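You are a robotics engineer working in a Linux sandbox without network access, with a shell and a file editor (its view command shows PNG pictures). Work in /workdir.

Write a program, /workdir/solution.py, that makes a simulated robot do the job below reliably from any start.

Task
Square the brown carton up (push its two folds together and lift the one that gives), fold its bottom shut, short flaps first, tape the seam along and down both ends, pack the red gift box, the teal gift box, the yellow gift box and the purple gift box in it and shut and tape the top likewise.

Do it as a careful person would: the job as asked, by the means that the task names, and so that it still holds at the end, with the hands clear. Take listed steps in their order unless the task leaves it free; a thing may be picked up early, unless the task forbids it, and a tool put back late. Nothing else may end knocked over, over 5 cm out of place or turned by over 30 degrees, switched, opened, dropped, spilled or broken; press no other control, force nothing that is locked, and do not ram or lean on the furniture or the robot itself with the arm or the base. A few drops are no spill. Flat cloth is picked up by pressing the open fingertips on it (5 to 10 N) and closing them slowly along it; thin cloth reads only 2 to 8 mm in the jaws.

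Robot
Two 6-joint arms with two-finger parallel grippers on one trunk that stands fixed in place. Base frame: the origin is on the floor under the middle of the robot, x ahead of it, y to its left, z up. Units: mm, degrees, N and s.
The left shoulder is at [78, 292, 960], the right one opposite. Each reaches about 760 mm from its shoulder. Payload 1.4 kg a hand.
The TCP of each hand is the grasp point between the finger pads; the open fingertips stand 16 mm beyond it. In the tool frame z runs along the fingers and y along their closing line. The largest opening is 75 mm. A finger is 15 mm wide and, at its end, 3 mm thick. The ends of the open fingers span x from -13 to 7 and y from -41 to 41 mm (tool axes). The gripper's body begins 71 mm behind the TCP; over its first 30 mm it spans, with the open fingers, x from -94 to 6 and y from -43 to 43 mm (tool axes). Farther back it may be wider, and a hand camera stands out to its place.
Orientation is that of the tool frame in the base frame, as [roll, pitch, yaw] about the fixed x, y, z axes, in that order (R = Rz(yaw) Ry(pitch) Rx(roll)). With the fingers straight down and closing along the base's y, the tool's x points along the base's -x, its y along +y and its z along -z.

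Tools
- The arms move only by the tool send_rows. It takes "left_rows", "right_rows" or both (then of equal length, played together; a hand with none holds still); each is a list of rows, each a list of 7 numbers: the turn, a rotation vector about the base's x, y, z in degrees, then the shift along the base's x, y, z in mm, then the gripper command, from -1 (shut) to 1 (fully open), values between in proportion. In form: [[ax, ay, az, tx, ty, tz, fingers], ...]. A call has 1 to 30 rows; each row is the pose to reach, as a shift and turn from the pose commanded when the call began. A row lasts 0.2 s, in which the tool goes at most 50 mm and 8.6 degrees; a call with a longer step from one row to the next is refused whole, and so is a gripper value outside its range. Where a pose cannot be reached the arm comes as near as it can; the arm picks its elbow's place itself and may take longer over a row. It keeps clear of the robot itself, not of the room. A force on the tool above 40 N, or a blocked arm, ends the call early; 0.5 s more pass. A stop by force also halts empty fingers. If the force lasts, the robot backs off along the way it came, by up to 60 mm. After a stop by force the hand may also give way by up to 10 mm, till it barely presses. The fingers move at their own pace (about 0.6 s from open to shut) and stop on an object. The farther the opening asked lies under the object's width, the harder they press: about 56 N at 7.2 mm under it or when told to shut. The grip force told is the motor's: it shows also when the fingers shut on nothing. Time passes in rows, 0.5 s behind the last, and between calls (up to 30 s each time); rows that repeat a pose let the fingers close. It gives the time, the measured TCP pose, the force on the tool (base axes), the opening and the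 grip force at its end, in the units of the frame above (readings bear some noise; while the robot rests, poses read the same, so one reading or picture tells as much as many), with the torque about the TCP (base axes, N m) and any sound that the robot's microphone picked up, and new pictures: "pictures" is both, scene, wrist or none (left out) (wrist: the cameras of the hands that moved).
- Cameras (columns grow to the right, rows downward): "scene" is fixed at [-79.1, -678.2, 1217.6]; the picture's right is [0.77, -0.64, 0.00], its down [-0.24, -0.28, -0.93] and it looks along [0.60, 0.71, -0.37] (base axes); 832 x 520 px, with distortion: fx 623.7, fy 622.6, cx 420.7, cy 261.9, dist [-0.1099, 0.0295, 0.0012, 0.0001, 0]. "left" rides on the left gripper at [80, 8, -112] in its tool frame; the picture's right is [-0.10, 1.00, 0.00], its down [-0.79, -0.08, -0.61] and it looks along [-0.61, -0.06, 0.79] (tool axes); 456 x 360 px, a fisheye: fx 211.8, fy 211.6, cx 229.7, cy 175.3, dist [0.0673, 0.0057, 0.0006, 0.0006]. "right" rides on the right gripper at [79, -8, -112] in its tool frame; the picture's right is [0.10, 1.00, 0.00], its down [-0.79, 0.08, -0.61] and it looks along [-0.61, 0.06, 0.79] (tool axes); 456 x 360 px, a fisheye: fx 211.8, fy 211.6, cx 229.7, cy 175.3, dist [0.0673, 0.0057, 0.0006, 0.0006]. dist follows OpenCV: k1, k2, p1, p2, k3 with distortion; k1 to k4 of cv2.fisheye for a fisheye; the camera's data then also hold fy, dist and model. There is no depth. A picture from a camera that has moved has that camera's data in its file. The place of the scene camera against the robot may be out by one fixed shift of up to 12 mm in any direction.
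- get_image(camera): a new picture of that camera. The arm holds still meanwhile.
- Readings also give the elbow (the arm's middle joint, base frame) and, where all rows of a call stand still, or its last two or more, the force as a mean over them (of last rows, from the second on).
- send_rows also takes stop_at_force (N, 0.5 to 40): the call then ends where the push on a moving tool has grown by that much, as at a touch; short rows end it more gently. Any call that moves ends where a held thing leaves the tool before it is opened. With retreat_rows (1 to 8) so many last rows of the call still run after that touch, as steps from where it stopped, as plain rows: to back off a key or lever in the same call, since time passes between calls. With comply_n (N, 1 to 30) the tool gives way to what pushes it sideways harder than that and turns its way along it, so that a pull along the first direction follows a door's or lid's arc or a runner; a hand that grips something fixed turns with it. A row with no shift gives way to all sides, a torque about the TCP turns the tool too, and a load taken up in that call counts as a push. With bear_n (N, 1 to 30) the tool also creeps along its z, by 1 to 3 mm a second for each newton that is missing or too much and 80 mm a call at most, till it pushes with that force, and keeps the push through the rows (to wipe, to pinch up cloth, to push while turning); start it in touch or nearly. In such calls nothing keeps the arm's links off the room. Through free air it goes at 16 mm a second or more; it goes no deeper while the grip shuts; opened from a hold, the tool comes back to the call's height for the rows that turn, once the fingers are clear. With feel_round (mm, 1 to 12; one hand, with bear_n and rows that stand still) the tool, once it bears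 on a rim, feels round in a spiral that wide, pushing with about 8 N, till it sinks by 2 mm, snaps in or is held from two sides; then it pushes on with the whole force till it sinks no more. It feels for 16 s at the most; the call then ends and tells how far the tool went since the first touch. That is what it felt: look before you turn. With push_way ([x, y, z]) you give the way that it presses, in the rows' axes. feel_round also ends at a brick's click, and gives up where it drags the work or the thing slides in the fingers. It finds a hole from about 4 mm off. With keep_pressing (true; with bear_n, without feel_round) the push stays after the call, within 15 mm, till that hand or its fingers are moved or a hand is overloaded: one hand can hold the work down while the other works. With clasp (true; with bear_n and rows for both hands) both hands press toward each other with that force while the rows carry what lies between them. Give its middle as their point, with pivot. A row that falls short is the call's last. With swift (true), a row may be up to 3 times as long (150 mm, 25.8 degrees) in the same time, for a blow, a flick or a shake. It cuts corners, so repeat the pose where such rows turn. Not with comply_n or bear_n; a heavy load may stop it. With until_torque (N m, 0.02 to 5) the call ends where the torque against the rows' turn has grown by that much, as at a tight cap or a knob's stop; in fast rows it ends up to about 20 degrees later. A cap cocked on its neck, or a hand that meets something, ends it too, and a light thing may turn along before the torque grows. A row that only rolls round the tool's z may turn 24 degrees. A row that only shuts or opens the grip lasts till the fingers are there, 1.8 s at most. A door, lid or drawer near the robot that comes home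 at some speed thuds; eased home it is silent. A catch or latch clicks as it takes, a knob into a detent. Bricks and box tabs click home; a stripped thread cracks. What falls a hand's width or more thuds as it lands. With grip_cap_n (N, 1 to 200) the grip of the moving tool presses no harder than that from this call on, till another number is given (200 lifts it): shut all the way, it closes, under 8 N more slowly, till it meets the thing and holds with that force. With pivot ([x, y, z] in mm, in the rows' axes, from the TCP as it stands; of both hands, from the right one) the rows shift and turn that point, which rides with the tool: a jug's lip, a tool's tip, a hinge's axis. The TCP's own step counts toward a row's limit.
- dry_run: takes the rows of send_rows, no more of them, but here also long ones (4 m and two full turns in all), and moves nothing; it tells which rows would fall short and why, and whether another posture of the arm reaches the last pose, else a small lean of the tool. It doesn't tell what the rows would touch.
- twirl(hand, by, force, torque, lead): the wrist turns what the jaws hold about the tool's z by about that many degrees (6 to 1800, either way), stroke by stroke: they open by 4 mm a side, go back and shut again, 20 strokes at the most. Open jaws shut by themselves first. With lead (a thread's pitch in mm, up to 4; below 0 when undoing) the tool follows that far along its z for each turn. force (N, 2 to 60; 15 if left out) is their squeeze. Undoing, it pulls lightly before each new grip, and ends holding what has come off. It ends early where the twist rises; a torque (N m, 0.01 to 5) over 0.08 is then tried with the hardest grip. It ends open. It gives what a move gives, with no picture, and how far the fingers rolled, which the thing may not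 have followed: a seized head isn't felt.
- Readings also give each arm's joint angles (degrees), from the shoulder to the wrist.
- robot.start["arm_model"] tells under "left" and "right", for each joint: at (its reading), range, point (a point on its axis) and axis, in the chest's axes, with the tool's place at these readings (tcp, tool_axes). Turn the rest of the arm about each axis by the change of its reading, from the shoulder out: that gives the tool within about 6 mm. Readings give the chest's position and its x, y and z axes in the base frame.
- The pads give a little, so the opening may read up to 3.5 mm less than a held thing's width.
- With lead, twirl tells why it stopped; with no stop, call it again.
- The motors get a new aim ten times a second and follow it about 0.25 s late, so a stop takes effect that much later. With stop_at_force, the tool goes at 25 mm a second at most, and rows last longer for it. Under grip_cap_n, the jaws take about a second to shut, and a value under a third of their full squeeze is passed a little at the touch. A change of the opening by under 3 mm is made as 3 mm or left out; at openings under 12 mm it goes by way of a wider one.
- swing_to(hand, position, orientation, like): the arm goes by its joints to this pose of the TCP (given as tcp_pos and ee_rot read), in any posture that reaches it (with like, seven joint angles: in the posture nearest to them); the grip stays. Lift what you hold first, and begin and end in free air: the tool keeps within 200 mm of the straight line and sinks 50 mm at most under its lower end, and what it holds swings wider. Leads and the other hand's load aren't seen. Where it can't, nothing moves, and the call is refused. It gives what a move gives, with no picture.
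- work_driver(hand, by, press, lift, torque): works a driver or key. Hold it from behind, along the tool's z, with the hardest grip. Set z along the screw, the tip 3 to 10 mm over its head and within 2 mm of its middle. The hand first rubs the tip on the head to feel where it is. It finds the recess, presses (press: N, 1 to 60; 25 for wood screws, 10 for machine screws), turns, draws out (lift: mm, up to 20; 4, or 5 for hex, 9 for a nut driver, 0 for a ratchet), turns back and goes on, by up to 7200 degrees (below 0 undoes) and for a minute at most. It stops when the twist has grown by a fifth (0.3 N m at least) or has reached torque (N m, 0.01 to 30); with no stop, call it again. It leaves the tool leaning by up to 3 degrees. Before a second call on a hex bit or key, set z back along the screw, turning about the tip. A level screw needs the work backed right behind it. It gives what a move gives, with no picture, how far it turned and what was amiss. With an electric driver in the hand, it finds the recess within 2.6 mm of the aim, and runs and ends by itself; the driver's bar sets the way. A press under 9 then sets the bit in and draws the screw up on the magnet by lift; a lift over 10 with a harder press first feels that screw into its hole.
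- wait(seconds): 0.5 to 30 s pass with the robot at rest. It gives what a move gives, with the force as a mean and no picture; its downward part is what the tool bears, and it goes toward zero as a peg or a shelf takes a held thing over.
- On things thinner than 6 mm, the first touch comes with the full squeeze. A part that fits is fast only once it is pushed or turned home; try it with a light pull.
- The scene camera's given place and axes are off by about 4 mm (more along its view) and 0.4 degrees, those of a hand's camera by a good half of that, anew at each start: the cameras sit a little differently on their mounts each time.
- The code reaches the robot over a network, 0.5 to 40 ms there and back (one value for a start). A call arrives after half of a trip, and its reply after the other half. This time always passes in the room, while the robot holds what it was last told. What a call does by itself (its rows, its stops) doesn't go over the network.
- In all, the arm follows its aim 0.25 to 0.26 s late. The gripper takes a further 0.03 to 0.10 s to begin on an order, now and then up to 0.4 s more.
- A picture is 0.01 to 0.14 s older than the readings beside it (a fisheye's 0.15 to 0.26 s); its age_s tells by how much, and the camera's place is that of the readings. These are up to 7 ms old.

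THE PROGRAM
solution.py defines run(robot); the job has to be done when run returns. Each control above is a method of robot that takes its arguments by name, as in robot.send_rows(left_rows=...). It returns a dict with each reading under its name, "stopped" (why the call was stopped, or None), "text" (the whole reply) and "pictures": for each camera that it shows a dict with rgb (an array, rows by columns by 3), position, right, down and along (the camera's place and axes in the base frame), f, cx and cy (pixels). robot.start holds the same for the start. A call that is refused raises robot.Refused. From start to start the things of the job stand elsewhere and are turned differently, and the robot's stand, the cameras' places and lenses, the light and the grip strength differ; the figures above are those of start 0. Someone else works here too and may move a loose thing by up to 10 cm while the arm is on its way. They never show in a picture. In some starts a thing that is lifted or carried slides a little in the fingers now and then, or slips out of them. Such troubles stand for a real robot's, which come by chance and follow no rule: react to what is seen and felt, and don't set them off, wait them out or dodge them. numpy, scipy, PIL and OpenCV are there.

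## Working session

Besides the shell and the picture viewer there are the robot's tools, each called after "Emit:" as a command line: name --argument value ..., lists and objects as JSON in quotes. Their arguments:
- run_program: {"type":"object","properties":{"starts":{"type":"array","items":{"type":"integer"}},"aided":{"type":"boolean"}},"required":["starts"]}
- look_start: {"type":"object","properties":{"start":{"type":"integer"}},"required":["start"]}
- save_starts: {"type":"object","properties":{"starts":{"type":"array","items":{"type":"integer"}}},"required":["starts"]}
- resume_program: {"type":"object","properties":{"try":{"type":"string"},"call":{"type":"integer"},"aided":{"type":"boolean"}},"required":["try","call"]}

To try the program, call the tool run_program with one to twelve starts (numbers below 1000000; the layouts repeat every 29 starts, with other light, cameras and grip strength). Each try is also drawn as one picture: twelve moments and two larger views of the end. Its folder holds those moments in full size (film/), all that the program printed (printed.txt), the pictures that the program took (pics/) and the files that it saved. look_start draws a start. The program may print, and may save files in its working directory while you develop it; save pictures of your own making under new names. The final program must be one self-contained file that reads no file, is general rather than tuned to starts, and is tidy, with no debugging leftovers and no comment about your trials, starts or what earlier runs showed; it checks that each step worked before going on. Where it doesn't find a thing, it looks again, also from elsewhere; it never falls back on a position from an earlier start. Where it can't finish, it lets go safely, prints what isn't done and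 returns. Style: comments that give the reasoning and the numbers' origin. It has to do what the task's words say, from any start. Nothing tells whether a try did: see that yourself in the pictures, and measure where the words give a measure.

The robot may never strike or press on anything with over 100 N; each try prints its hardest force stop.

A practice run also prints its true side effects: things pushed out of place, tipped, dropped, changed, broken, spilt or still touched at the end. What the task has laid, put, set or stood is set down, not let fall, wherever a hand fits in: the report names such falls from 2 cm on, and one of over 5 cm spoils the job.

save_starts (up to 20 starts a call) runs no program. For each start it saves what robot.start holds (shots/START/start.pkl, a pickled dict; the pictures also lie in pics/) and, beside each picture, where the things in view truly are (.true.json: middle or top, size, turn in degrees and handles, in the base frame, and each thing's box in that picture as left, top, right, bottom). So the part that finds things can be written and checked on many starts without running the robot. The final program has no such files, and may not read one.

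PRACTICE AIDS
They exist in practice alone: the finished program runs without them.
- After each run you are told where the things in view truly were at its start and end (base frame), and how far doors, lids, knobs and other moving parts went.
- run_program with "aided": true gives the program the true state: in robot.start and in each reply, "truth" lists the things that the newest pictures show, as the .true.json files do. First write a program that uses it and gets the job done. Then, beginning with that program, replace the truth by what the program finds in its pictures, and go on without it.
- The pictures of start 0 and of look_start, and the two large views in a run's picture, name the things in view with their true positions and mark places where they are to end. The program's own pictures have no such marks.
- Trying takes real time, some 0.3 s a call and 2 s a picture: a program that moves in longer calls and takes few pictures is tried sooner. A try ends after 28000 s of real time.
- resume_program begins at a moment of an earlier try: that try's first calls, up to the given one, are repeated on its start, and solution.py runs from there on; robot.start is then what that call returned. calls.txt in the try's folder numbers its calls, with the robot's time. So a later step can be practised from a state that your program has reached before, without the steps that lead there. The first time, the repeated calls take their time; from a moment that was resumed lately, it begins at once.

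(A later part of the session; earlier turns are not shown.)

```bash
cd /workdir; sed -n 661,990p src/f_steps.py
```

```text
        """Where the gun must lie for the working grip, which the last joint can't turn to as the gun is found."""
        gun = self.home or self.eyes.places["gun"]
        options = [(back, Place(gun.foot - back * yawed(gun.yaw)[:, 0], yaw)) for back in range(0, 141, 20) for yaw in range(10, 81, 3)]
        return min(options, key=lambda o: shortfall(self.gun_margin(o[1]), 9) + o[0] / 20 + o[1].yaw / 10)[1]

    def take_gun(self):
        arms, (p, R) = self.arms, WORKING_GRIP
        if self.gun_margin(self.eyes.places["gun"]) < 3:
            self.slide_gun(self.gun_station())
            self.look()
        place = self.grip_gun(WORKING_GRIP)
        arms.held["right"] = Held(arms.width("right"), np.c_[(GUN_BALLS[:, :3] - p) @ R, GUN_BALLS[:, 3]], (GUN_CENTRE - p) @ R, GUN_WEIGHT)
        self.carried["right"] = "gun", self.eyes.places.pop("gun"), WORKING_GRIP
        way = on_gun(place, WORKING_GRIP)
        arms.go({"right": [way._replace(at=way.at + z * Z) for z in (15, 75)]}, pace=10)

    def put_gun(self):
        arms, (_, place, grip) = self.arms, self.carried["right"]
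        way = on_gun(place, grip)
        self.travel(pace=26, right=way._replace(at=way.at + 75 * Z))
        arms.go({"right": way._replace(at=way.at + 25 * Z)}, learn=0.8)
        arms.go({"right": way._replace(at=way.at + 8 * Z)}, pace=8, learn=0.8)
        arms.go({"right": way}, pace=4)
        self.leave_gun(place, grip)

    def gun(self, u, a, tilt, force=ZERO):
        """The gun with its roller on the seam's line, its handle leaning by `tilt` to the left."""
        U, (grip_at, grip) = self.box.U, WORKING_GRIP
        axes = np.array([U * sind(tilt) - Z * cosd(tilt), Z * sind(tilt) + U * cosd(tilt), -self.box.N]).T
        return Way(self.box.point(u, 0, a), axes @ grip, None, force, -grip_at @ grip)

    def far_lean(self):
        """The gun's tilt on the left wall: under 45 degrees the blade cuts, and too far over the hand meets the robot's plate."""
        room = lambda tilt: clearance(self.arms.body("right", self.arms.solve("right", self.gun(-ON_WALL - 5, -52, tilt))[0]), ROOM)
        return max([tilt for tilt in range(52, 63, 2) if room(tilt) > 0] + [52])

    def follow(self, sign):
        """The roller on an end wall shows how far the carton has slid."""
        slid = self.box.local(self.arms.at("right"))[0] - sign * ON_WALL
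        note('slid', slid)  # DEV
        self.box = self.box.but(centre=self.box.centre + self.box.U * slid)

    def tape_on(self):
        """Roll the gun up the right wall and along the seam; returns the sounds of both."""
        arms, U, gun = self.arms, self.box.U, self.gun

        # The left hand's two fingertips hold the two long flaps down, and the carton against the
        # roller. The steeper the hand, the harder it can press and the better its pads grip.
        def hold(a, opening, force=ZERO, pitch=None):
            return Way(self.box.point(-50, 0, a), frame(U * cosd(pitch or steepest) - Z * sind(pitch or steepest), -U), opening, force)

        steepest = max([p for p in range(40, 86, 3) if all(arms.solve("left", hold(a, 0, pitch=p))[1] > 9 for a in (0, 75))] + [40])
        note('holder', steepest)  # DEV
        self.travel(pace=26, right=gun(ON_WALL + 40, -20, -3))
        self.approach(left=hold(75, 75))
        self.maybe = [self.box, self.box.but(flaps=(90,) * 4)]
        arms.settle({"left": hold(58, 75), "right": gun(ON_WALL + 18, -40, -3)})
        arms.go({"left": [hold(38, 70, -4 * Z), hold(24, 58, -9 * Z), hold(10, 50, -11 * Z)]}, pace=8, learn=0.5, free={"left": Z}, slack=26)
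        pressing, both = hold(6, 50, -17 * Z), {"left": Z, "right": U}
        arms.go({"left": pressing, "right": gun(ON_WALL, -40, -3, -U)}, pace=6, learn=0.6, free=both, slack=26)
        self.eyes.peek()  # DEV
        self.tied = True
        arms.listen()
        arms.go({"left": pressing._replace(force=pressing.force + 2.5 * U), "right": gun(ON_WALL, -40, -3, -6.5 * U)}, pace=6, learn=0.6, free=both, slack=26)
        arms.go({"right": gun(ON_WALL, -18, -3, 1.5 * Z - 6.5 * U)}, pace=6, learn=0.4, free={"right": U})
        self.eyes.peek()  # DEV
        self.follow(1)
        sounds = [arms.listen()]
        arms.go({"right": [gun(ON_WALL, -2, -3, 1.5 * Z - 6 * U), gun(ON_WALL - 4, ON_TOP + 2, 0, Z - 1.5 * U), gun(ON_WALL - 26, ON_TOP + 3, 0, -U)]}, pace=6)
        arms.go({"right": [gun(ON_WALL - 28, ON_TOP, 0, -U - 7 * Z), gun(70, ON_TOP, 0, -U - 9 * Z)]}, pace=7, learn=0.6, free={"right": Z})
        arms.go({"right": gun(45, ON_TOP, 0, -U - 9 * Z)}, pace=7, learn=0.6, free={"right": Z})
        self.eyes.peek()  # DEV

        # The tape holds the flaps now. The left hand makes way, and presses beside the seam.
        lean = self.far_lean()
        along = [(5, ON_TOP, 12), (-35, ON_TOP, 26), (-65, ON_TOP, 40), (-90, ON_TOP, lean - 4)]
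        down = [(-ON_WALL - 10, 0, lean), (-ON_WALL, -48, lean), (-ON_WALL - 8, -48, 28), (-ON_WALL - 25, -45, 40), (-ON_WALL - 40, -30, 45)]
        passing = np.concatenate([arms.body("right", arms.solve("right", gun(*w))[0]) for w in along + down])
        best = merged({u: arms["left"].rank([Stop(self.box.point(u, 58, a), blocks=self.around(), near=[self.box.hull()]) for a in (6, 45)],
                               lambda G: (angle(G[..., 2], -Z) - 40) ** 2 / 300, other=passing, want=22, keep=1200) for u in (-78, -40, 0)})
        note('press', best.cost[0], best.room[0], best.variant[0], (self.box.axes.T @ best.R[0]).T[[0, 2]].round(2).tolist())  # DEV
        press = lambda a, force=ZERO: Way(self.box.point(best.variant[0], 58, a), best.R[0], 0, force)
        arms.relax("left")
        arms.go({"left": [pressing._replace(at=arms.at("left"), force=ZERO), hold(60, 50)]})
        self.travel(left=press(50))
        arms.go({"left": press(20)}, learn=0.8)
        arms.go({"left": [press(6, -2 * Z), press(6, -15 * Z)]}, pace=9)
        self.eyes.peek()  # DEV
        for w in along:
            arms.go({"right": gun(*w, -U - 7 * Z)}, pace=8, learn=0.6, free={"right": Z}, slack=22)
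        return sounds + [arms.listen()]

    def tape_off(self):
        """Roll down the left wall; returns the sounds of that."""
        arms, U, gun, pressing, lean = self.arms, self.box.U, self.gun, self.arms.way["left"], self.far_lean()
        arms.nudge["right"] = arms.nudge["right"] + Z * (arms.way["right"].at - arms.at("right"))[2]  # the roller is known to be on the top
        arms.go({"right": [gun(-105, ON_TOP, lean, -U - 5 * Z), gun(-ON_WALL, ON_TOP - 6, lean, -U - Z), gun(-ON_WALL - 10, -10, lean, -Z)]}, pace=6)
        self.eyes.peek()  # DEV
        arms.go({"right": gun(-ON_WALL, -12, lean, 2.5 * U - Z)}, pace=6, learn=0.6, free={"right": U})  # higher, it would roll back over the corner
        self.follow(-1)
        arms.listen()
        arms.go({"left": pressing._replace(force=pressing.force - 2.5 * U), "right": gun(-ON_WALL, -14, lean, 6 * U - Z)}, pace=6, learn=0.5, free={"left": Z, "right": U}, slack=26)
        self.eyes.peek()  # DEV
        for a in (-32, -50):
            arms.go({"right": gun(-ON_WALL, a, lean, 6 * U - Z)}, pace=6, learn=0.5, free={"right": U})
            self.eyes.peek()  # DEV
        return [arms.listen()]

    def cut(self):
        """At the foot of the left wall, the gun is raised till its blade cuts the tape."""
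        arms, gun, left = self.arms, self.gun, self.arms.way["left"]._replace(force=ZERO)
        for out, a, tilt, push in ((3, -50, 36, 4), (8, -50, 24, 3), (8, -62, 24, 3), (14, -66, 12, 2)):
            arms.go({"right": gun(-ON_WALL - out, a, tilt, push * self.box.U)}, pace=9)
            if "snap" in arms.listen():
                break
        else:
            raise Trouble("the tape isn't cut")
        self.tied = False
        arms.relax()
        arms.go({"left": [left, left._replace(at=left.at + 14 * Z)], "right": [gun(-ON_WALL - 25, -45, 40), gun(-ON_WALL - 40, -30, 45)]})
        self.box = self.box.but(flaps=(90,) * 4)
        self.travel(pace=26, left=ASIDE["left"], right=gun(ON_WALL, 80, 0))

    def tape(self):
        """Tape that is laid rips off the roll: the seam counts as taped if each stretch was heard, and no spot is seen bare."""
        self.take_gun()
        sounds = self.tape_on() + self.tape_off()
        self.cut()
        self.put_gun()
        self.look()
        note('sounds', [s.count('rip') for s in sounds])  # DEV
        if all("rip" in heard for heard in sounds) and min(self.box.flaps) > 75 and not self.eyes.bare_spots(self.box):
            self.strips += 1

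    # -------- turning over

    def clasp(self, state, stages):
        """The shut fingertips clasp the carton by its end walls and take it through the stages.

        state(t) gives the point between the fingertips, the hands' turn, and the carton."""
        arms, first, last = self.arms, stages[0], stages[-1]

        def ranking(h):
            s, stops = SIDE[h], []
            for t, out in ((first, 30), *((t, 3) for t in stages), (last, 30)):
                axle, T, carton = state(t)
                stops.append(Stop(axle + s * carton.U * (113.5 + out), T, self.around() + carton.blocks()))
            return arms[h].rank(stops, lambda G: (angle(G[..., 2], -s * self.box.U) - 45) ** 2 / 100, want=12)

        chosen, _ = choose_both(**{h: ranking(h) for h in SIDE})

        def ways(t, out=3, push=4.5, up=0):
            axle, T, carton = state(t)
            return {h: Way(axle + s * carton.U * (113.5 + out) + up * Z, T @ chosen[h], 0, -s * carton.U * push) for h, s in SIDE.items()}

        self.approach(**ways(first, 40, 0, 15))
        arms.settle(ways(first, 20, 0))
        arms.go(ways(first, push=1), pace=5, learn=0.5, free={h: self.box.U for h in SIDE})
        arms.go(ways(first), pace=4, dwell=2)
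        self.eyes.peek()  # DEV
        for a, b in zip(stages, stages[1:]):
            arms.go(together([ways(t) for t in np.linspace(a, b, 6)[1:]]), pace=9)
            self.eyes.peek()  # DEV
        arms.relax()
        arms.go(together([ways(last, push=0), ways(last, 30, 0)]), pace=8)

    def move_back(self):
        box = self.box

        def state(f):
            spin = yawed(f * (self.berth.yaw - box.yaw))
            carton = box.but(centre=between(box.centre, self.berth.centre, f), U=spin @ box.U)
            return carton.point(0, 0, -30), spin, carton

        self.moves += 1
        self.clasp(state, (0, 0.5, 1))
        self.box = state(1)[2]

    def tip_over(self):
        """Lay the carton on its far wall, so that its open end faces the robot.

        It is clasped nearer to the robot than its weight: then the weight turns it the same way as
        the hands do. Past `turned` it pivots on its far edge."""
        box, yaw, turned = self.box, -76.0, 55
        ahead = yawed(yaw)[:, 1]
        goal = Carton.lying(*(self.spot(227 + 30, 180, yaw, (455, -150)) + 37 * ahead[:2]), yaw, sealed=True)
        half, tall = 78.5, HALF_HEIGHT[LONG] + FLAP

        def state(t):
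            f = ease(t / turned)
            spin = yawed(f * (yaw - box.yaw))
            U = spin @ box.U
            edge = between(box.centre + half * box.N - tall * Z, goal.centre + tall * goal.A - half * Z, f)
            axes = turn(-U * t) @ spin @ box.axes
            centre = edge + axes @ [0, -half, tall] + Z * np.interp(t, (0, 15, turned - 8, turned + 12, 90), (0, 8, 12, 0, -3))
            return centre + axes @ [0, -40, 13], turn(-U * min(t, turned)) @ spin, box.but(centre=centre, U=U, A=axes[:, 2])

        self.maybe = [box, goal, Carton.standing(*goal.centre[:2], yaw, sealed=True)]
        self.clasp(state, (0, 28, turned, 90))
        self.box = goal

    # -------- packing

    def beside(self, name):
        """Everything but this gift."""
        return ROOM + self.eyes.blocks(name) + self.box.blocks()

    def pick(self, h, name, grip):
        arms, eyes = self.arms, self.eyes
        self.travel(**{h: on_gift(gift_pose(eyes.places[name], 70), grip, 75), OTHER[h]: ASIDE[OTHER[h]]})
        arms.settle({h: on_gift(gift_pose(eyes.close_look(h, name, self.box), 42), grip)})
        gift = eyes.close_look(h, name, self.box)
        arms.settle({h: on_gift(gift_pose(gift), grip)}, pace=12)
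        arms.grip({h: on_gift(gift_pose(gift), grip)}, *ON_GIFT)
        arms.held[h] = Held(arms.width(h), np.c_[(GIFT_BALLS[:, :3] - GIFT_GRIP * Z) @ grip, GIFT_BALLS[:, 3]])
        self.carried[h] = name, eyes.places.pop(name), grip
        arms.go({h: [on_gift(gift_pose(gift, up), grip) for up in (12, OVER_GIFTS)]})

    def release(self, h, way, opening):
        """Aimed a little low, the gift is sure to stand when the jaws open."""
        arms = self.arms
        arms.go({h: way._replace(at=way.at - 3 * Z)}, pace=5)
        arms.held[h] = NOTHING
        del self.carried[h]
        arms.go({h: arms.way[h]._replace(opening=opening)}, dwell=3)

    def set_down(self, h, goal, grip):
        arms, name = self.arms, self.carried[h][0]
        self.travel(pace=30, **{h: on_gift(gift_pose(goal, OVER_GIFTS), grip)})
        arms.go({h: on_gift(gift_pose(goal, 18), grip)}, learn=0.85)
        self.release(h, on_gift(gift_pose(goal), grip), 75)
        self.eyes.places[name] = goal
        arms.go({h: on_gift(gift_pose(goal, 60), grip)})

    def hand_over(self, name, hands, leans):
        """The best way for one of these hands to stand a gift where the right hand can take it at one of the leans.

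        Returns (cost, hand, the gift's place, its new place, grip)."""
        arms, eyes, gift, blocks = self.arms, self.eyes, self.eyes.places[name], self.beside(name)
        x, y = (v.ravel() for v in np.meshgrid(np.arange(eyes.edge + 36, 620, 14.0), np.arange(-380, 220, 14.0)))
        feet, board = np.c_[x, y, np.full_like(x, TABLE)], eyes.boards["gift"]
        on_board = np.abs((feet - board.centre) @ board.axes)[:, :2].max(1) < board.half[0] - 30
        feet[on_board, 2] = ON_BOARD
        room = clearance(dots(feet + 5 * Z)[:, None], [b for b in eyes.blocks(name) if b is not board] + [self.box.hull()])
        feet = feet[(room > 52) & (on_board | (clearance(dots(feet + 5 * Z)[:, None], [board]) > 44))]
        turns = lambda lean: yawed(np.arange(0, 360, 15)) @ DOWN @ about(1, -lean)

        def costs(h, lean):
            """For each foot and each turn of the hand."""
            (q, low), (_, high) = (arms[h].inverse(feet[:, None] + (GIFT_GRIP + up) * Z, turns(lean)) for up in (0, OVER_GIFTS))
            cost = shortfall(np.minimum(low, high), 14) / 4
            near = cost < 40
            cost[near] += shortfall(clearance(arms[h].body(q[near], 75)[:, TIPS:], blocks), 14) / 4
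            return cost + 1000 * ~near

        # The gift is square, so the second hand may take it a quarter turn or more from the first.
        then = np.tile(np.min([costs("right", lean) for lean in leans], 0).reshape(-1, 4, 6).min(1), 4) + norm(feet - gift.foot)[:, None] / 100
        options = [(np.inf,)]
        # A gift on its side is taken aslant by one of its ends, and comes upright as the hand leans the other way.
        for h, end in product(hands, (0, 180) if gift.tipped else (0,)):
            start = gift._replace(yaw=gift.yaw + end)
            grips = gift_grips(arms[h], [gift_pose(start, up) for up in (0, OVER_GIFTS)], blocks, leans=ASLANT if gift.tipped else LEANS[::2])
            for lean, k in zip(*np.unique(grips.variant, return_index=True)):
                if grips.cost[k] < 60:
                    total = grips.cost[k] + costs(h, lean) + then
                    i, j = np.unravel_index(total.argmin(), total.shape)
                    options.append((total[i, j], h, start, Place(feet[i], heading(turns(lean)[j] @ grips.R[k][0])), grips.R[k]))
        best = min(options, key=lambda o: o[0])
        note('transfer', *best[:2], *[g.foot for g in best[3:4]], *[angle(g[:, 2], -Z) for g in best[4:]])  # DEV
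        return best

    def pack(self, name):
        """Only the right hand reaches into the carton. A gift that it can't take as it must hold it there is first stood elsewhere."""
        arms, gift, slot = self.arms, self.eyes.places[name], SLOTS[len(self.filled)]
        path = slot_path(self.box, slot)
        packed = [Block(self.box.point(u, n, -54), self.box.axes, GIFT) for u, n, _ in self.filled.values()]
        into = gift_grips(arms["right"], path, self.beside(name) + packed, 66)
        pick = gift_grips(arms["right"], [gift_pose(gift, up) for up in (0, OVER_GIFTS)], self.beside(name))
        total = into.cost[:, None] - into.cost[0] + pick.cost + 1e6 * (gift.tipped + (into.variant[:, None] != pick.variant))
        i, j = np.unravel_index(total.argmin(), total.shape)
        note('pack', name, into.cost[0], into.variant[0], total[i, j], into.variant[i], into.room[i], pick.room[j])  # DEV
        if total[i, j] > 12:
            cost, *move = self.hand_over(name, SIDE, into.variant[:1])
            if min(cost, total[i, j]) > 35:  # then the left hand brings it just into the right hand's reach
                cost, *move = min((cost, *move), self.hand_over(name, ["left"], (24, 36, 48)), key=lambda o: o[0])
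            if min(cost, total[i, j]) > 90:
                raise Trouble(f"the {name} gift box can't be brought to the carton")
            if cost + 12 < total[i, j]:
                h, self.eyes.places[name], goal, grip = move
                self.pick(h, name, grip)
                return self.set_down(h, goal, grip)
        grip = into.R[i]
        self.pick("right", name, pick.R[j])
        ways = [on_gift(pose, grip) for pose in path]
        self.approach(pace=30, right=ways[0])
        arms.settle({"right": ways[0]})
        self.eyes.peek("right")  # DEV
        arms.go({"right": ways[1:3]}, learn=0.85)
        arms.go({"right": ways[3]}, pace=10, learn=0.6)
        self.eyes.peek("right")  # DEV
        arms.go({"right": ways[4]._replace(at=ways[4].at + 6 * Z)}, pace=10, learn=0.6)
        self.release("right", ways[4], 66)
        self.filled[name] = slot
        arms.go({"right": [ways[3], ways[1]]})
        self.eyes.peek("right")  # DEV
        if not self.eyes.sees_inside("right", name, self.box):
            del self.filled[name]
            self.eyes.places[name] = Place(np.array([*self.box.centre[:2], TABLE]), 0)
            self.eyes.missing.add(name)


def run(robot):
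    job, tries = Job(robot), Counter()
    try:
        job.box = job.eyes.survey()
        while steps := job.to_do():
            what, how = steps[0]
            tries[what] += 1
            if tries[what] > TRIES:
                raise Trouble(f"{TRIES} tries to {what} have failed")
            print(what)
            job.attempt(how)
        print("Done.")
    except (Trouble, robot.Refused) as trouble:
        print("Giving up:", trouble)
        if job.box:
            job.give_up()
        print("Not done:", "; ".join(what for what, _ in job.to_do()) if job.box else "the whole job")
```

```bash
cd /workdir; cat dev/harness.py dev/exp.py dev/t21.py dev/all.py dev/snap.py; cat dev/all.txt | cut -c1-260
```

```text
# ================================================================ DEV HARNESS
import pickle,sys
np.set_printoptions(precision=1,suppress=True,linewidth=220)
_out=None; CALL=[0]; JOB=[None]
I=lambda v:'('+','.join(str(int(round(x))) for x in v)+')'
def _f(a):
    if isinstance(a,(float,np.floating)): return f'{a:.1f}'
    if isinstance(a,(tuple,list)) and not hasattr(a,'_fields'): return '['+' '.join(x if isinstance(x,str) else f'{x:.2f}'.rstrip('0').rstrip('.') if isinstance(x,float) else _f(x) for x in a)+']'
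    return str(a)
def note(*a):
    global _out
    if _out is None: _out=open('say.txt','w')
    print(*map(_f,a),file=_out,flush=True)
TRUTH={}; LAST=[]
def _truth(r):
    for t in r.get('truth',[]): TRUTH[t['name']]=dict(t,call=CALL[0])
def lagtxt(s,h):
    (p,R),(q,S)=TOLD[h].forward(s.sent[h]),TOLD[h].forward(s.reading(h)); a=norm(rotvec(R@S.T))
    return f' L{norm(p-q):.0f}/{a:.0f}' if a>11 or norm(p-q)>60 else ''
def _log(s):
    CALL[0]+=1; r=s.reply; b=JOB[0].box if JOB[0] else None; _truth(r)
    if not hasattr(s,'_last'): s._last={}
    out=[]
    for h in SIDE:
        w=s.way[h]
        if s._last.get(h) is w and norm(s._last[h+'p']-s.at(h))<2: continue
        s._last[h]=w; s._last[h+'p']=s.at(h); L=(lambda v:v@b.axes) if b else (lambda v:v)
        out.append(f"{h[0]}{I(b.local(s.at(h)) if b else s.at(h))} e{I(L(s.at(h)-w.at))} F{I(L(s.push(h)))} o{s.width(h):.0f}"+lagtxt(s,h))
    note(CALL[0],f"{r['clock']:.0f}s",*out,r['stopped'] or '',r.get('heard',''))
Arms.log=_log
def state(r):
    T={t['name']:t for t in r.get('truth',[])}; out=[]
    for n,t in T.items():
        if 'now' in t and (abs(t['now'])>1.5) and not any(k in n for k in('back wall','left wall')): out.append(''.join(w[0] for w in n.split()[2:]).upper()+f"={t['now']:.0f}")
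    if 'brown carton left wall' in T and 'brown carton right wall' in T:
        a,b=[np.array(T[f'brown carton {s} wall']['centre']) for s in('left','right')]; out.append(I((a+b)/2)+f'y{heading(b-a):.0f}')
    if 'brown carton' in T: out.append(f"t{T['brown carton']['tilt']}")
    b=JOB[0].box if JOB[0] else None
    for n,t in T.items():
        if 'gift box' in n and b is not None and abs(b.local(np.array(t['centre']))[:2]/[115,80]).max()<1: out.append(n[0]+I(b.local(np.array(t['centre'])))+f"{wrap(t['yaw']-b.yaw,90):.0f}/{t['tilt']:.0f}")
    note('     ',*sorted(out))
class Spy:
    "counts calls and notes the truth"
    def __init__(s,r): s.r=r; s.start=r.start; s.Refused=r.Refused; _truth(r.start)
    def __getattr__(s,k): return getattr(s.r,k)
    def get_image(s,camera): r=s.r.get_image(camera=camera); CALL[0]+=1; _truth(r); s.last=r; return r
PEEK=[False]
def _peek(s,*cams):
    if FAKE or not PEEK[0]: return
    for c in cams or ('scene',): r=s.robot.get_image(camera=c)
    state(r)
Eyes.peek=_peek
def taken(e,name,picture,joints):
    if FAKE or not SAVE[0]: return
    pickle.dump((name,picture,joints,np.vstack([e.arms.body(h) for h in SIDE])+[0,0,0,3],dict(TRUTH),enc(JOB[0].box),enc({k:v for k,v in e.__dict__.items() if k not in('robot','arms','cameras','views')})),open(f'take{CALL[0]}.pkl','wb'))
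SAVE=[True]
def seen(e,best,views):
    b=best[1]; draw(f'look{CALL[0]}.png',3,1.2,things=[e.carton_thing(b,(0,)*8)] if b else None); T={n[13:]:t for n,t in TRUTH.items() if n.startswith('brown carton') and t['call']>CALL[0]-3}
    note('LOOK',round(100*best[0]),b and np.array(b.pose()),b and ('up' if b.upright else 'lying'))
    if b and 'left wall' in T and 'right wall' in T:
        p,q=[np.array(T[f'{k} wall']['centre']) for k in('left','right')]; note('   err',b.centre-(p+q)/2,wrap(b.yaw-heading(q-p),180),'corner',T['right wall']['now'],*[''.join(w[0] for w in n.split()).upper()+f"={t['now']:.0f}" for n,t in T.items() if 'flap' in n and abs(t['now'])>1.5])
def enc(v):
    if isinstance(v,Arm): return ('@arm',v.hand)
    if hasattr(v,'_fields'): return ('@',type(v).__name__,[enc(x) for x in v])
    if type(v) is tuple: return ('@t',[enc(x) for x in v])
    if isinstance(v,dict): return {k:enc(x) for k,x in v.items()}
    if isinstance(v,list): return [enc(x) for x in v]
    if type(v).__module__==enc.__module__ and hasattr(v,'__dict__'): return ('@',type(v).__name__,enc(v.__dict__))
    return v
def dec(v,arms=None):
    if isinstance(v,tuple) and v and isinstance(v[0],str) and v[0]=='@t': return tuple(dec(x,arms) for x in v[1])
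    if isinstance(v,tuple) and v and isinstance(v[0],str) and v[0]=='@arm': return arms[v[1]]
    if isinstance(v,tuple) and v and isinstance(v[0],str) and v[0]=='@':
        c=globals()[v[1]]
        if isinstance(v[2],list): return c(*[dec(x,arms) for x in v[2]])
        o=c.__new__(c); o.__dict__.update(dec(v[2],arms))
        if c is Block: o.__init__(o.centre,o.axes,2*o.half)
        return o
    if isinstance(v,dict): return {k:dec(x,arms) for k,x in v.items()}
    if isinstance(v,list): return [dec(x,arms) for x in v]
    return v
def _key(r): return np.array([r['clock'],*r['right_tcp_pos'],*r['left_tcp_pos']])
def keep(job,tag=''):
    if FAKE: return
    job.arms.wait(.5); note('=== KEPT',tag,'at call',CALL[0])
    a={k:v for k,v in job.arms.__dict__.items() if k not in('robot','reply','_last','model')}; e={k:v for k,v in job.eyes.__dict__.items() if k not in('robot','arms','views')}
    j={k:v for k,v in job.__dict__.items() if k not in('arms','eyes')}; m={h:(job.arms[h].offset.value,job.arms[h].mounting.value) for h in SIDE}
    for f in ('/workdir/dev/st/'+'_'.join(map(str,_key(job.arms.reply))),'state.pkl'): pickle.dump((enc(a),enc(e),enc(j),CALL[0],TRUTH,m),open(f,'wb'))
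def load_state(job,f):
    a,e,j,CALL[0],T,m=pickle.load(open(f,'rb')); job.arms.__dict__.update(dec(a)); job.eyes.__dict__.update(dec(e,job.arms)); job.__dict__.update(dec(j)); TRUTH.update(T); JOB[0]=job
    for h in SIDE: job.arms[h].offset.value[:],job.arms[h].mounting.value[:]=m[h]
def begin(robot):
    "a Job, at the start or at a kept moment"
    spy=Spy(robot)
    if robot.start['clock']<1: JOB[0]=Job(spy); return JOB[0]
    spy.start=dict(robot.start,pictures=pickle.load(open('/workdir/shots/0/start.pkl','rb'))['pictures']); job=Job(spy)
    me=_key(job.arms.reply); d,f=min((abs(np.array(f.split('_'),float)-me).max(),f) for f in os.listdir('/workdir/dev/st'))
    assert d<2,'no state'
    load_state(job,'/workdir/dev/st/'+f); return job
FAKE=False
def why(arm,stops,R,point,opening,cost):
    note('why',arm.hand,float(cost),R.T[[0,2]].round(2).tolist())
    for k,s in enumerate(stops):
        q,m=arm.inverse(s.at-s.turn@R@point,s.turn@R); b=arm.body(q,opening); c=[clearance(b[TIPS:],[x]) for x in s.blocks]+[60]
        note('  ',k,I(s.at),I(q),f'm{m:.0f}',f'c{min(c):.0f}@{np.argmin(c)}',f'n{clearance(b[FINGERS:],s.near):.0f}')
WHY=[False]

def draw(name='/workdir/dev/z.png',cols=4,k=1,V=None,things=None):
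    if FAKE: return
    V,things,edges=V or LAST[0],things or LAST[1],LAST[2]; ims=[]
    for v in V:
        im=cv2.resize(np.clip(v.image*165*(.6+.4*v.usable[...,None]),0,255).astype(np.uint8),None,fx=k,fy=k,interpolation=cv2.INTER_CUBIC)
        for t in things:
            b=t.blocks(); i,l,_,_=outline(v,b,[x for u in things if u is not t for x in u.blocks()])
            if len(i):
                for u in v.project(placed(b,i,l)): cv2.circle(im,tuple(((u+.5)*k-.5).round().astype(int)),1,(255,0,255),-1)
        for e in edges:
            if e.view is v:
                for u in e.found: cv2.circle(im,tuple(((u+.5)*k-.5).round().astype(int)),1,(0,255,0),-1)
        ims.append(cv2.resize(im,(int(456*k),int(360*k)),interpolation=cv2.INTER_AREA))
    while len(ims)%cols: ims.append(ims[0]*0)
    cv2.imwrite(name.replace('.png','.jpg') if name[0]!='/' else name,np.vstack([np.hstack(ims[j:j+cols]) for j in range(0,len(ims),cols)])[...,::-1])
def top_view(V,z=TABLE,s=2.,what=None):
    x,y=np.meshgrid(np.arange(950,200,-s),np.arange(480,-800,-s),indexing='ij'); P=np.stack([x,y,0*x+z],-1); A=[]
    for v in V:
        uv=v.project(P); im=sample(v.image if what is None else v.colour(what),uv).reshape(x.shape+(-1,)); im[sample(v.usable,uv)<.5]=np.nan; A.append(im)
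    return np.nan_to_num(np.nanmedian(A,0))

def flat_truth(T):
    C={n[13:]:np.array(t['centre'],float) for n,t in T.items() if n.startswith('brown carton ') and 'centre' in t and 'inside' not in n}
    f=Carton.lying(0,0,0,FLAT).panels(); key={'left':(SHORT,-1),'right':(SHORT,1),'back':(LONG,1),'front':(LONG,-1)}
    A=[];B=[]
    for n,c in C.items():
        w=n.split(); A.append(f[(0 if w[1]=='wall' else 1 if w[1]=='bottom' else -1,*key[w[0]])].centre); B.append(c)
    A,B=np.array(A),np.array(B); return least_squares(lambda p:((A@yawed(p[2]).T+[p[0],p[1],0])-B)[:,:2].ravel(),[450,-100,-80]).x
def report(eyes,views,flat,things):
    for h in SIDE: note(h,eyes.arms[h].offset.value,eyes.arms[h].mounting.value,eyes.cameras[h].error.value)
    note('scene',eyes.cameras['scene'].error.value,'edge',eyes.edge,'strays',[int(norm(v.stray.value*[7,7,7,1,1,1])) for v in views])
    note('fits',int(100*flat.fit),{n:int(100*t.fit) for n,t in things.items()},'card',things['card'].pose.value)
    if 'brown carton' in TRUTH:
        out=['flat',flat.pose.value-flat_truth(TRUTH)]
        for n,t in things.items():
            T=TRUTH.get({'gun':'red tape gun','gift':'gift board','tape':'tape board'}.get(n,n+' gift box'))
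            if T: p=T['centre']+(n=='gun')*yawed(T['yaw'])@[36.5,7.5,0]; out+=[n,np.r_[t.pose.value[:2]-p[:2],wrap(t.pose.value[2]-T['yaw'],90)]]
        note(*out)


SHORTS={'open the':'open','stand it on its end':'stand','square':'square','move it':'back',"fold the bottom's s":'short',"fold the bottom's f":'long',"fold the bottom's n":'long2','tape the b':'tape','tip':'tip','stand it on its b':'up',
 'pack the r':'pack0','pack the t':'pack1','pack the y':'pack2','pack the p':'pack3',"fold the top's s":'top',"fold the top's f":'topfar',"fold the top's n":'toplong','tape the t':'tape2','put the':'home'}
def plan(job,catch=False):
    def survey(): job.box=job.eyes.survey()
    if job.box is None: yield 'survey',survey
    tries=Counter()
    while steps:=job.to_do():
        what,how=steps[0]; n=next(v for k,v in SHORTS.items() if what.startswith(k)); 
        if n=='open' and job.box.corner>4.5: n='open2'
        tries[n]+=1
        def f():
            if tries[n]>(5 if catch else 3): raise Trouble('too many tries')
            if catch: return job.attempt(how)
            job.maybe=[]; how(); job.look()
        yield n,f


def missed(h,d,slack):
    if FAKE: return
    f=sys._getframe(2)
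    if f.f_code.co_name=='settle': f=f.f_back
    open('miss.txt','a').write(f"{f.f_code.co_name}+{f.f_lineno-f.f_code.co_firstlineno} {h} {slack} {d:.1f}\n")
STOP={}
def run(robot):
    job=begin(robot); PEEK[0]=True; SAVE[0]=True; first=None
    try:
        for n,f in plan(job,True):
            first=first or n; note('==',n); f(); keep(job,n)
            if n==STOP.get(first): break
        else: note('DONE')
    except Trouble as t: note('GIVE UP',t); job.eyes.peek('scene','right','left')
"t21.py step next layouts: one step offline from snapshots, notes shown"
from snap import *
import io
def one(i):
    job,r=load(i,sys.argv[1]); lib._out=o=io.StringIO(); out=[]
    for name,f in plan(job):
        if name==sys.argv[2]: break
        r.low={}
        try: f()
        except Trouble as t: out.append(f'**{name}: {t}'); break
        out.append(name+':'+','.join(f'{k}{v}' for k,v in r.low.items() if v<12))
    return f'{i} {I(job.box.centre[:2])} '+' '.join(out)+' '+' ; '.join(l for l in o.getvalue().split('\n') if l.startswith(tuple(os.environ.get('K','end').split(','))))
if __name__=='__main__':
    from multiprocessing import Pool
    with Pool(2) as p:
        for s in p.imap(one,eval('['+sys.argv[3]+']')): print(s,flush=True)
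"all.py layouts [v]: offline run of the whole plan"
import sys; sys.path.insert(0,'/workdir/dev')
from fake import *
def one(i,seed=0,verbose=False):
    job,r=make(i,seed,verbose=verbose); out=[]; t0=time.process_time()
    for name,f in plan(job):
        r.low={}
        if verbose: print('==',name)
        try: f()
        except Trouble as t: out.append(f'**{name}: {t}'); break
        bad={k:v for k,v in r.low.items() if v<{'m':1,'c':-99,'o':0,'b':0,'g':10}[k[0]] and not(k[0]=='b' and name in('short','long','top','long2','toplong')) and not(name[:3] in('tap','pac','hom') and k[2:] in('0','3','4') and v>-14)}
        if verbose: print('   ',r.low,round(r.t))
        if bad: out.append(name+':'+','.join(f'{k}{v}' for k,v in bad.items()))
    return f'{i} [{r.t:.0f}s cpu{time.process_time()-t0:.0f}] '+' '.join(out)
if __name__=='__main__':
    a=sys.argv[1]; L=range(29) if a=='all' else eval('['+a+']'); seed=int(os.environ.get('SEED',0))
    if len(sys.argv)>2: print(one(L[0],seed,True))
    else:
        from multiprocessing import Pool; from functools import partial
        with Pool(int(os.environ.get('N',2))) as p:
            for s in p.imap(partial(one,seed=seed),L): print(s,flush=True)
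"snap.py step layouts: pickles the offline job just before a step (dev/snap/L_step.pkl)"
from fake import *
def load(i,step,verbose=False):
    f=f'/workdir/dev/snap/{i}_{step}.pkl'; job,r=make(i,0,verbose=False)
    if os.path.exists(f):
        a,e,j,r.p,r.r=pickle.load(open(f,'rb')); job.arms.__dict__.update(dec(a)); job.eyes.__dict__.update(dec(e,job.arms)); job.__dict__.update(dec(j))
    else:
        for n,g in plan(job):
            if n==step: break
            g()
        os.makedirs('/workdir/dev/snap',exist_ok=True)
        pickle.dump((enc({k:v for k,v in job.arms.__dict__.items() if k not in('robot','model')}),enc({k:v for k,v in job.eyes.__dict__.items() if k not in('robot','arms')}),enc({k:v for k,v in job.__dict__.items() if k not in('arms','eyes')}),r.p,r.r),open(f,'wb'))
    if verbose: lib._out=sys.stdout
    return job,r
def one(i):
    try: load(i,sys.argv[1])
    except Trouble as t: print(i,t)
if __name__=='__main__':
    from multiprocessing import Pool
    with Pool(2) as p: p.map(one,eval('['+sys.argv[2]+']') if len(sys.argv)>2 else range(29),1)
0 [800s cpu38] long:gap8
1 [811s cpu40] off:ml1 pack0:ml1 pack1:ml1 pack2:ml1 pack3:ml1 off2:ml1
2 [815s cpu41] off:ml1 pack0:ml1 pack1:ml1 pack2:ml1 pack3:ml1 off2:ml1,or1-7
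3 [825s cpu39] off2:or1-5
4 [367s cpu21] **pack0: no place to hand the yellow gift box over
5 [818s cpu36] 
6 [797s cpu38] 
7 [811s cpu38] off2:or1-7
8 [835s cpu39] 
9 [381s cpu23] **pack0: no place to hand the yellow gift box over
10 [375s cpu22] **pack0: no place to hand the teal gift box over
11 [166s cpu11] survey:mr1 open:mr1 stand:mr1 square:mr1 short:mr1 **station: no free way for the hands
12 [778s cpu37] open:ol1-2
13 [438s cpu23] **pack1: no place to hand the red gift box over
14 [428s cpu25] off:ml1 pack0:ml1 **pack1: no place to hand the purple gift box over
15 [827s cpu40] 
16 [814s cpu38] 
17 [815s cpu39] on:gap4 off:gap-5,ml1 pack0:ml1 pack1:ml1 pack2:ml1 pack3:ml1 off2:ml1
18 [398s cpu21] **pack0: no place to hand the purple gift box over
19 [837s cpu38] off2:or1-1
20 [809s cpu36] off:gap9 off2:or1-7
21 [828s cpu38] 
22 [805s cpu40] 
23 [402s cpu23] off:ml1 **pack0: no place to hand the yellow gift box over
24 [808s cpu41] 
25 [394s cpu22] off:ml1 **pack0: no place to hand the teal gift box over
26 [804s cpu38] 
27 [810s cpu41] open:ol1-1 on:gap6 off:gap3
28 [794s cpu39] 
```

```bash
cd /workdir; cat src/e_eyes.py
```

```text
# ---------------------------------------------------------------- finding the things

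PARK = {"left": Way(np.array([250, 230, 990.0]), DOWN, 75), "right": Way(np.array([250, -110, 990.0]), DOWN, 75)}
ASIDE = {"left": Way(np.array([240, 335, 985.0]), DOWN), "right": Way(np.array([250, -360, 990.0]), DOWN)}

# Postures from which the hand's camera sees the middle of the table. They lie as far apart in
# every joint as can be, so that the pictures tell the joints' offsets apart.
SURVEY = {"left": [(59, -18, 124, 50, 118, -30), (23, 27, 87, 29, 85, -105), (21, 37, 56, 79, 84, -107), (62, 71, 29, 71, 160, -98),
                   (63, 29, 107, -8, 109, 108), (8, 25, 124, -25, 32, 104), (-6, 62, 51, 77, 15, 70), (-8, -6, 129, 34, 25, 82)],
          "right": [(-10, -12, 110, 70, 85, -20), (-34, -11, 114, 64, 69, -109), (-23, 39, 64, 76, 72, -80), (45, 42, 84, 36, 159, -99),
                    (65, 35, 72, 79, 135, -95), (51, -15, 129, 44, 115, 105), (14, 25, 102, 41, 52, 97), (-32, 44, 95, 23, 10, 104)]}
UNSEEN = [Block((700, 0, TABLE), np.eye(3), (1000, 3000, 200)), Block((800, -130, 860), np.eye(3), (330, 700, 260))]  # before the first look
BOARDS = {"gift": (200, 200), "tape": (329, 159)}


# The shapes as pictures show them: the dark rims of flat things are lost in their shadows, and a gift's edges are rounded.

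def flat_shape(x, y, yaw):
    return Carton.lying(x, y, yaw, FLAT).faces()


def gift_shape(x, y, yaw, z, tipped):
    return gift_blocks(Place(np.array([x, y, z]), yaw, tipped), GIFT - 1.4)


def gun_shape(x, y, yaw, z, _):
    """The gun's red parts: the hub's disc, as six crossed strips, and the handle."""
    origin, axes = gun_frame(Place(np.array([x, y, z]), yaw))
    hub = [Block(origin + axes @ (ROLL + [0, 1.5, 24.5]), axes @ yawed(a), (75.5, 20.2, 1)) for a in range(0, 180, 30)]
    return hub + [Block(origin + axes @ [-229, 32, -2], axes, (126, 19, 30))]


def loose_thing(name, place):
    """A gift or the gun, to be fitted."""
    shape, colour = (gun_shape, "red") if name == "gun" else (gift_shape, name)
    return Thing(shape, colour, (*place.foot[:2], place.yaw, place.foot[2], place.tipped), (15, 15, 10, 0, 0))


def place_of(thing):
    x, y, yaw, z, tipped = thing.pose.value
    return Place(np.array([x, y, z]), yaw, tipped)


def card_shape(x, y, yaw):
    """The card with the instructions: an A3 sheet that leans back."""
    axes = yawed(yaw) @ about(1, 30)
    return [Block(np.array([x, y, TABLE + 5]) + axes[:, 2] * 148.5, axes, (3, 420, 297))]


def board_shape(name):
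    return lambda x, y, yaw: [Block((x, y, ON_BOARD - 0.75), yawed(yaw), (*BOARDS[name], 1.5))]


def board_block(name, x, y, yaw):
    return Block((x, y, TABLE + 4), yawed(yaw), (*BOARDS[name], 8))


def facing(views, x, y, span, count=4):
    """The pictures that show this part of the table best."""
    spots = np.array([(x + a * span[0], y + b * span[1], TABLE + 40) for a in np.linspace(-1, 1, 7) for b in np.linspace(-1, 1, 7)])
    return sorted(views, key=lambda v: -(sample(v.usable, v.project(spots)) * v.lens["f"] ** 0.5 / norm(spots - v.position)).sum())[:count]


def locate(views, thing, tries, others=(), free=()):
    """Seeks a thing in ever wider (span, turns, step) until it is found."""
    start = thing.pose.value.copy()
    for span, turns, step in tries:
        thing.pose = Guess(start, thing.pose.spread)
        search(facing(views, *start[:2], span), thing, span, turns, step)
        refine(facing(views, *thing.pose.value[:2], (50, 50), 5), [thing], [thing.pose, *free], others)
        note('  locate', thing.colour, thing.pose.value, round(100 * thing.fit), thing.seen)  # DEV
        if thing.found():
            return True
    return False


class Eyes:
    """Knows where the things are."""

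    def __init__(self, robot, arms):
        self.robot, self.arms = robot, arms
        pictures = robot.start["pictures"]
        self.cameras = {h: Camera(pictures[h], arms[h], TOLD[h].forward(arms.reading(h))) for h in SIDE}
        self.cameras["scene"] = Camera(pictures["scene"])
        self.places = {}  # of the gun and the gifts, while they are on the table
        self.missing = set()  # those of them that have been dropped, or were not where they should be
        self.boards, self.card, self.edge = {}, [], None

    def blocks(self, but_for=None):
        loose = [(gun_blocks if name == "gun" else gift_blocks)(place) for name, place in self.places.items() if name != but_for]
        return sum(loose, [*self.boards.values(), *self.card])

    def take(self, name):
        arms, camera = self.arms, self.cameras[name]
        picture, joints = self.robot.get_image(camera=name)["pictures"][name], None
        if camera.arm:  # the picture's own pose is newer than the last readings
            position, axes = told_pose(picture)
            R = axes @ camera.axes.T
            joints = arms.joints(name) - arms[name].offset.value + TOLD[name].inverse(position - R @ camera.position, R)[0] - arms.reading(name)
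        taken(self, name, picture, joints)  # DEV
        return View(camera, picture, joints, np.vstack([arms.body(h) for h in SIDE]) + [0, 0, 0, 3])

    def tour(self, blocks):
        """Pictures from those of the survey's postures that the blocks leave free; the first and the last are the fixed camera's."""
        arms = self.arms
        arms.travel(PARK, blocks)
        views = [self.take(name) for name in ("scene", "right", "left")]
        for h in SIDE:
            for q in np.array(SURVEY[h], float):
                if clearance(arms.body(h, q, 75), blocks) > 10:
                    arms.travel({h: Way(*arms[h].forward(q), 75, point=ZERO), OTHER[h]: ASIDE[OTHER[h]]}, blocks)
                    views.append(self.take(h))
        arms.travel(PARK, blocks)
        return views + [self.take("scene")]

    def survey(self):
        """Calibrates arms and cameras on the flat carton, then finds everything else; returns the carton."""
        missing = ["flat carton"]
        for _ in range(3):
            views = self.tour(ROOM + UNSEEN)
            flat = Thing(flat_shape, "brown", (480, -110, -60))
            if not any(locate([v], flat, [((150, 170), range(-88, 90, 4), 10)], free=[v.camera.error]) for v in views[:3]):
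                continue
            after = Thing(flat_shape, "brown", flat.pose.value)
            refine(views[-1:], [after], [after.pose])
            if after.found() and norm(after.pose.value - flat.pose.value) < 4 or not after.sought:  # nobody has moved it meanwhile
                missing = self.study(views[:-1], flat)
                if not missing:
                    return Carton.lying(*flat.pose.value, FLAT)
        raise Trouble("not to be seen: " + ", ".join(missing))

    def study(self, views, flat):
        """Returns the names of the things that it doesn't find."""
        calibration = [g for camera in self.cameras.values() for g in camera.guesses()] + [v.stray for v in views]
        for doubt in 1, 0.3:
            for view in views[1:]:
                align(view, [flat], doubt)
            refine(views, [flat], [flat.pose, *calibration], reaches=(8, 6, 4))

        # Each search starts on the side of the table where the thing is laid out, and then widens.
        left, right = Place(np.array([500, 150, ON_BOARD]), 0), Place(np.array([580, -480, ON_BOARD]), 0)
        things = {name: loose_thing(name, right if name == "gun" else left) for name in (*GIFTS, "gun")}
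        for span, name in product([(200, 180), (200, 180), (260, 600)], GIFTS):  # the second time it is known which gift hides which
            if not things[name].found():
                others = [b for other in GIFTS if other != name and things[other].fit > 0.25 for b in things[other].blocks()]
                things[name] = loose_thing(name, left)
                locate(views, things[name], [(span, range(0, 90, 18), 7)], others)
        locate(views, things["gun"], [((180, 150), range(-24, 25, 6), 8), ((260, 300), range(-180, 180, 8), 8)])
        if not all(t.found() for t in things.values()):
            return [name for name, t in things.items() if not t.found()]
        x, y, yaw = things["gun"].pose.value[:3]
        things["tape"] = Thing(board_shape("tape"), "brown", (x - 36 * cosd(yaw), y - 36 * sind(yaw), yaw))
        things["gift"] = Thing(board_shape("gift"), "brown", (*np.mean([things[name].pose.value[:2] for name in GIFTS], 0), 0))
        things["card"] = Thing(card_shape, "white", (780, -130, 0))
        gun = gun_blocks(place_of(things["gun"]))
        tall = gun + [b for name in GIFTS for b in things[name].blocks()]
        locate(views, things["tape"], [((40, 40), range(-12, 13, 4), 8), ((130, 130), range(-32, 33, 4), 8)], tall)
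        locate(views, things["gift"], [((60, 60), range(0, 90, 5), 8), ((160, 160), range(0, 90, 5), 8)], tall)
        locate(views, things["card"], [((170, 240), range(-24, 25, 4), 12)], tall)

        sharp = [flat] + [things[name] for name in (*GIFTS, *BOARDS)]
        refine(views, sharp, [t.pose for t in sharp] + calibration, gun, (5, 3, 3))
        refine(views, [things["gun"]], [things["gun"].pose], reaches=(4, 3))
        self.places = {name: place_of(things[name]) for name in (*GIFTS, "gun")}
        self.boards = {name: board_block(name, *things[name].pose.value) for name in BOARDS}
        self.card = things["card"].blocks()
        self.edge = self.table_edge(views, flat)
        report(self, views, flat, things)  # DEV
        return []

    def table_edge(self, views, flat):
        """The front edge runs along y, where the table's grey ends most sharply."""
        x, y = np.meshgrid(np.arange(520, 180, -4.0), np.arange(-700, 380, 8.0), indexing="ij")
        spots = np.stack([x, y, np.full_like(x, TABLE)], -1)
        bare = clearance(dots(spots)[:, :, None], self.blocks() + flat.blocks()) > 12
        weights = [sample(v.usable, v.project(spots)) * bare for v in views]
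        grey = sum(w * sample(v.colour("grey"), v.project(spots)) for v, w in zip(views, weights)).sum(1) / (sum(weights).sum(1) + 1e-6)
        return x[np.convolve(grey, [-1] * 4 + [1] * 4, "valid").argmax() + 4, 0] + 2

    def ground(self, place):
        """The place at the height of what is under it."""
        x, y, _ = place.foot
        return place._replace(foot=np.array([x, y, ON_BOARD if clearance(np.array([(x, y, TABLE + 4, 0)]), self.boards.values()) < 0 else TABLE]))

    def carton_thing(self, box, spread):
        return Thing(lambda *pose: box.posed(*pose).faces(), "brown", box.pose(), spread)

    def find_carton(self, views, guesses):
        """The guess that fits best, put where the pictures show it; the first guess is the likeliest."""
        best = (0, None)
        for attempt in ((28, 28), range(-9, 10, 3), 7), ((150, 150), range(-88, 90, 6), 10):
            for k, guess in enumerate(guesses):
                thing = self.carton_thing(guess, (15, 15, 8, *guess.looseness()))
                locate(views, thing, [attempt], self.blocks(), [v.stray for v in views])
                best = max(best, (thing.fit * (thing.seen > 40) - 0.04 * (k > 0), guess.posed(*thing.pose.value)), key=lambda b: b[0])
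            if best[0] > 0.7:
                break
        seen(self, best, views)  # DEV
        return best[1] if best[0] > 0.5 else None

    def find_loose(self, views, name, box):
        """Whether a gift or the gun is in its place or is found near it. What is hidden is taken to be there still."""
        place, others = self.places[name], box.blocks() + self.blocks(name)
        thing = loose_thing(name, place)
        refine(views, [thing], [thing.pose], others, (4, 3))
        note('check', name, thing.pose.value - thing.pose.mean, round(100 * thing.fit), thing.seen)  # DEV
        if name not in self.missing and (thing.found() or thing.sought < 25):
            return True
        things = [loose_thing(name, place._replace(tipped=tipped)) for tipped in ((0,) if name == "gun" else (0, 90))]
        for thing, turns in zip(things, (range(-90, 91, 6) if name == "gun" else range(-45, 45, 15), range(-90, 90, 15))):
            if locate(views, thing, [((150, 150), turns, 6)], others):
                thing.pose.value[3] = thing.pose.mean[3] = self.ground(place_of(thing)).foot[2]
                refine(views, [thing], [thing.pose], others, (6, 3))
        best = max(things, key=lambda t: t.found() * (t.fit - 0.1 * (t is not things[0])))
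        note('FOUND', name, best.pose.value, round(100 * best.fit), best.seen)  # DEV
        if best.found():
            self.places[name] = place_of(best)
            self.missing.discard(name)
        return best.found()

    def look(self, guesses):
        """Finds the carton and sees to the other things, from where the hands are or else from all round."""
        self.views = [self.take(name) for name in ("scene", "right", "left")]
        box = self.find_carton(self.views, guesses)
        if box and all([self.find_loose(self.views, name, box) for name in self.places]):
            return box
        views = self.tour(ROOM + UNSEEN + self.blocks() + [b for guess in ([box] if box else guesses) for b in guess.blocks()])
        box = box or self.find_carton(views, guesses)
        if not box:
            raise Trouble("the carton is not to be seen")
        for name in self.places:
            if not self.find_loose(views, name, box) and name in self.missing:
                raise Trouble(f"not to be seen: {name}")
        return box

    def close_look(self, h, name, box):
        """The place of a gift or the gun as the hand over it sees it."""
        thing = loose_thing(name, self.places[name])
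        refine([self.take(h)], [thing], [thing.pose], box.blocks() + self.blocks(name))
        note('close', name, thing.pose.value - thing.pose.mean, round(100 * thing.fit), thing.seen, thing.sought)  # DEV
        draw(f'close{CALL[0]}.png', 1, 1.5)  # DEV
        if thing.sought > 15:
            if thing.fit < 0.4 or norm(thing.pose.value - thing.pose.mean) > 18:
                self.missing.add(name)
                raise Trouble(f"not where it was: {name}")
            self.places[name] = place_of(thing)
        return self.places[name]

    def sight(self, hands, box):
        """A close look at the carton, which corrects these hands' places against it."""
        views = [self.take(h) for h in hands]
        for view in views:
            view.stray.spread[:] = np.repeat([0.25, 3.5], 3)
        thing = self.carton_thing(box, (0, 0, 0.5, *np.divide(box.looseness(), 4)))
        refine(views, [thing], [thing.pose] + [v.stray for v in views], self.blocks(), (8, 5, 3))
        note('sight', *[v.stray.value[3:] for v in views], round(100 * thing.fit), thing.seen)  # DEV
        draw(f'sight{CALL[0]}.png', len(views), 1.5)  # DEV
        if thing.sought > 30 and thing.fit < 0.5:
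            raise Trouble("the carton is not where it was")
        for h, view in zip(hands, views):
            self.arms.nudge[h] = view.stray.value[3:]

    def sees_inside(self, h, name, box):
        """Whether this hand's camera sees the gift's colour through the carton's opening."""
        view = self.take(h)
        uv = view.project(np.array([box.point(u, n, -12) for u in range(-105, 106, 6) for n in range(-72, 73, 6)]))
        area = 36 * (sample(view.colour(name), uv) * sample(view.usable, uv)).sum()
        note('inside', name, area)  # DEV
        return area > 200

    def bare_spots(self, box):
        """How many spots on the seam and the end walls the last look shows without tape, which is more orange than the card beside it."""
        bare = 0
        for u, a, normal in [(u, 6, Z) for u in range(-96, 97, 32)] + [(s * 113.5, -22, s * box.U) for s in (-1, 1)]:
            spots = np.array([[box.point(u, n, a) for n in across] for across in ((-10, 10), (-50, 50))])
            excess = []
            for view in self.views:
                uv = view.project(spots)
                if unit(view.position - spots[0, 0]) @ normal > 0.25 and sample(view.usable, uv).min() > 0.9:
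                    seam, beside = sample(view.chroma, uv).mean(1)
                    excess.append(seam / beside)
            note('tape', u, a, excess)  # DEV
            bare += max(excess, default=2) < 1.15
        return bare
```

```bash
cd /workdir/dev; ls snap | head -100 | tr '\n' ' '; K=end,travel timeout 560 python3 t21.py long tape 3,6,24
```

```text
3 (442,-144) long:mr11,cr10,ml5,cl5,ol1-7 **long2: no free way for the hands end 1 2.0 12.1 78.0 15.0 ; travel {'right': (534, 21)} ; travel {'left': (616, 31)} ; travel {'left': (702, 23), 'right': (536, 20)} ; end -1 5.1 9.0 74.0 10.0 ; travel {'right': (526, 36)} ; travel {'left': (5371, -10)}
6 (435,-146) long:mr8,cr8,ml6,cl6,ol1-6 **long2: no free way for the hands end 1 2.2 10.5 78.0 15.0 ; travel {'right': (505, 44)} ; travel {'left': (615, 32)} ; travel {'left': (709, 22), 'right': (505, 26)} ; end -1 6.1 7.1 74.0 10.0 ; travel {'right': (505, 41)} ; travel {'left': (2818, -4)}
24 (429,-180) long:mr2,cr2,ml6,cl6,ol1-7 **long2: no free way for the hands end 1 2.1 11.4 78.0 15.0 ; travel {'right': (474, 22)} ; travel {'left': (617, 32)} ; travel {'left': (700, 21), 'right': (472, 27)} ; end -1 4.4 7.2 78.0 10.0 ; travel {'right': (484, 19)} ; travel {'left': (4181, -8)}
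```

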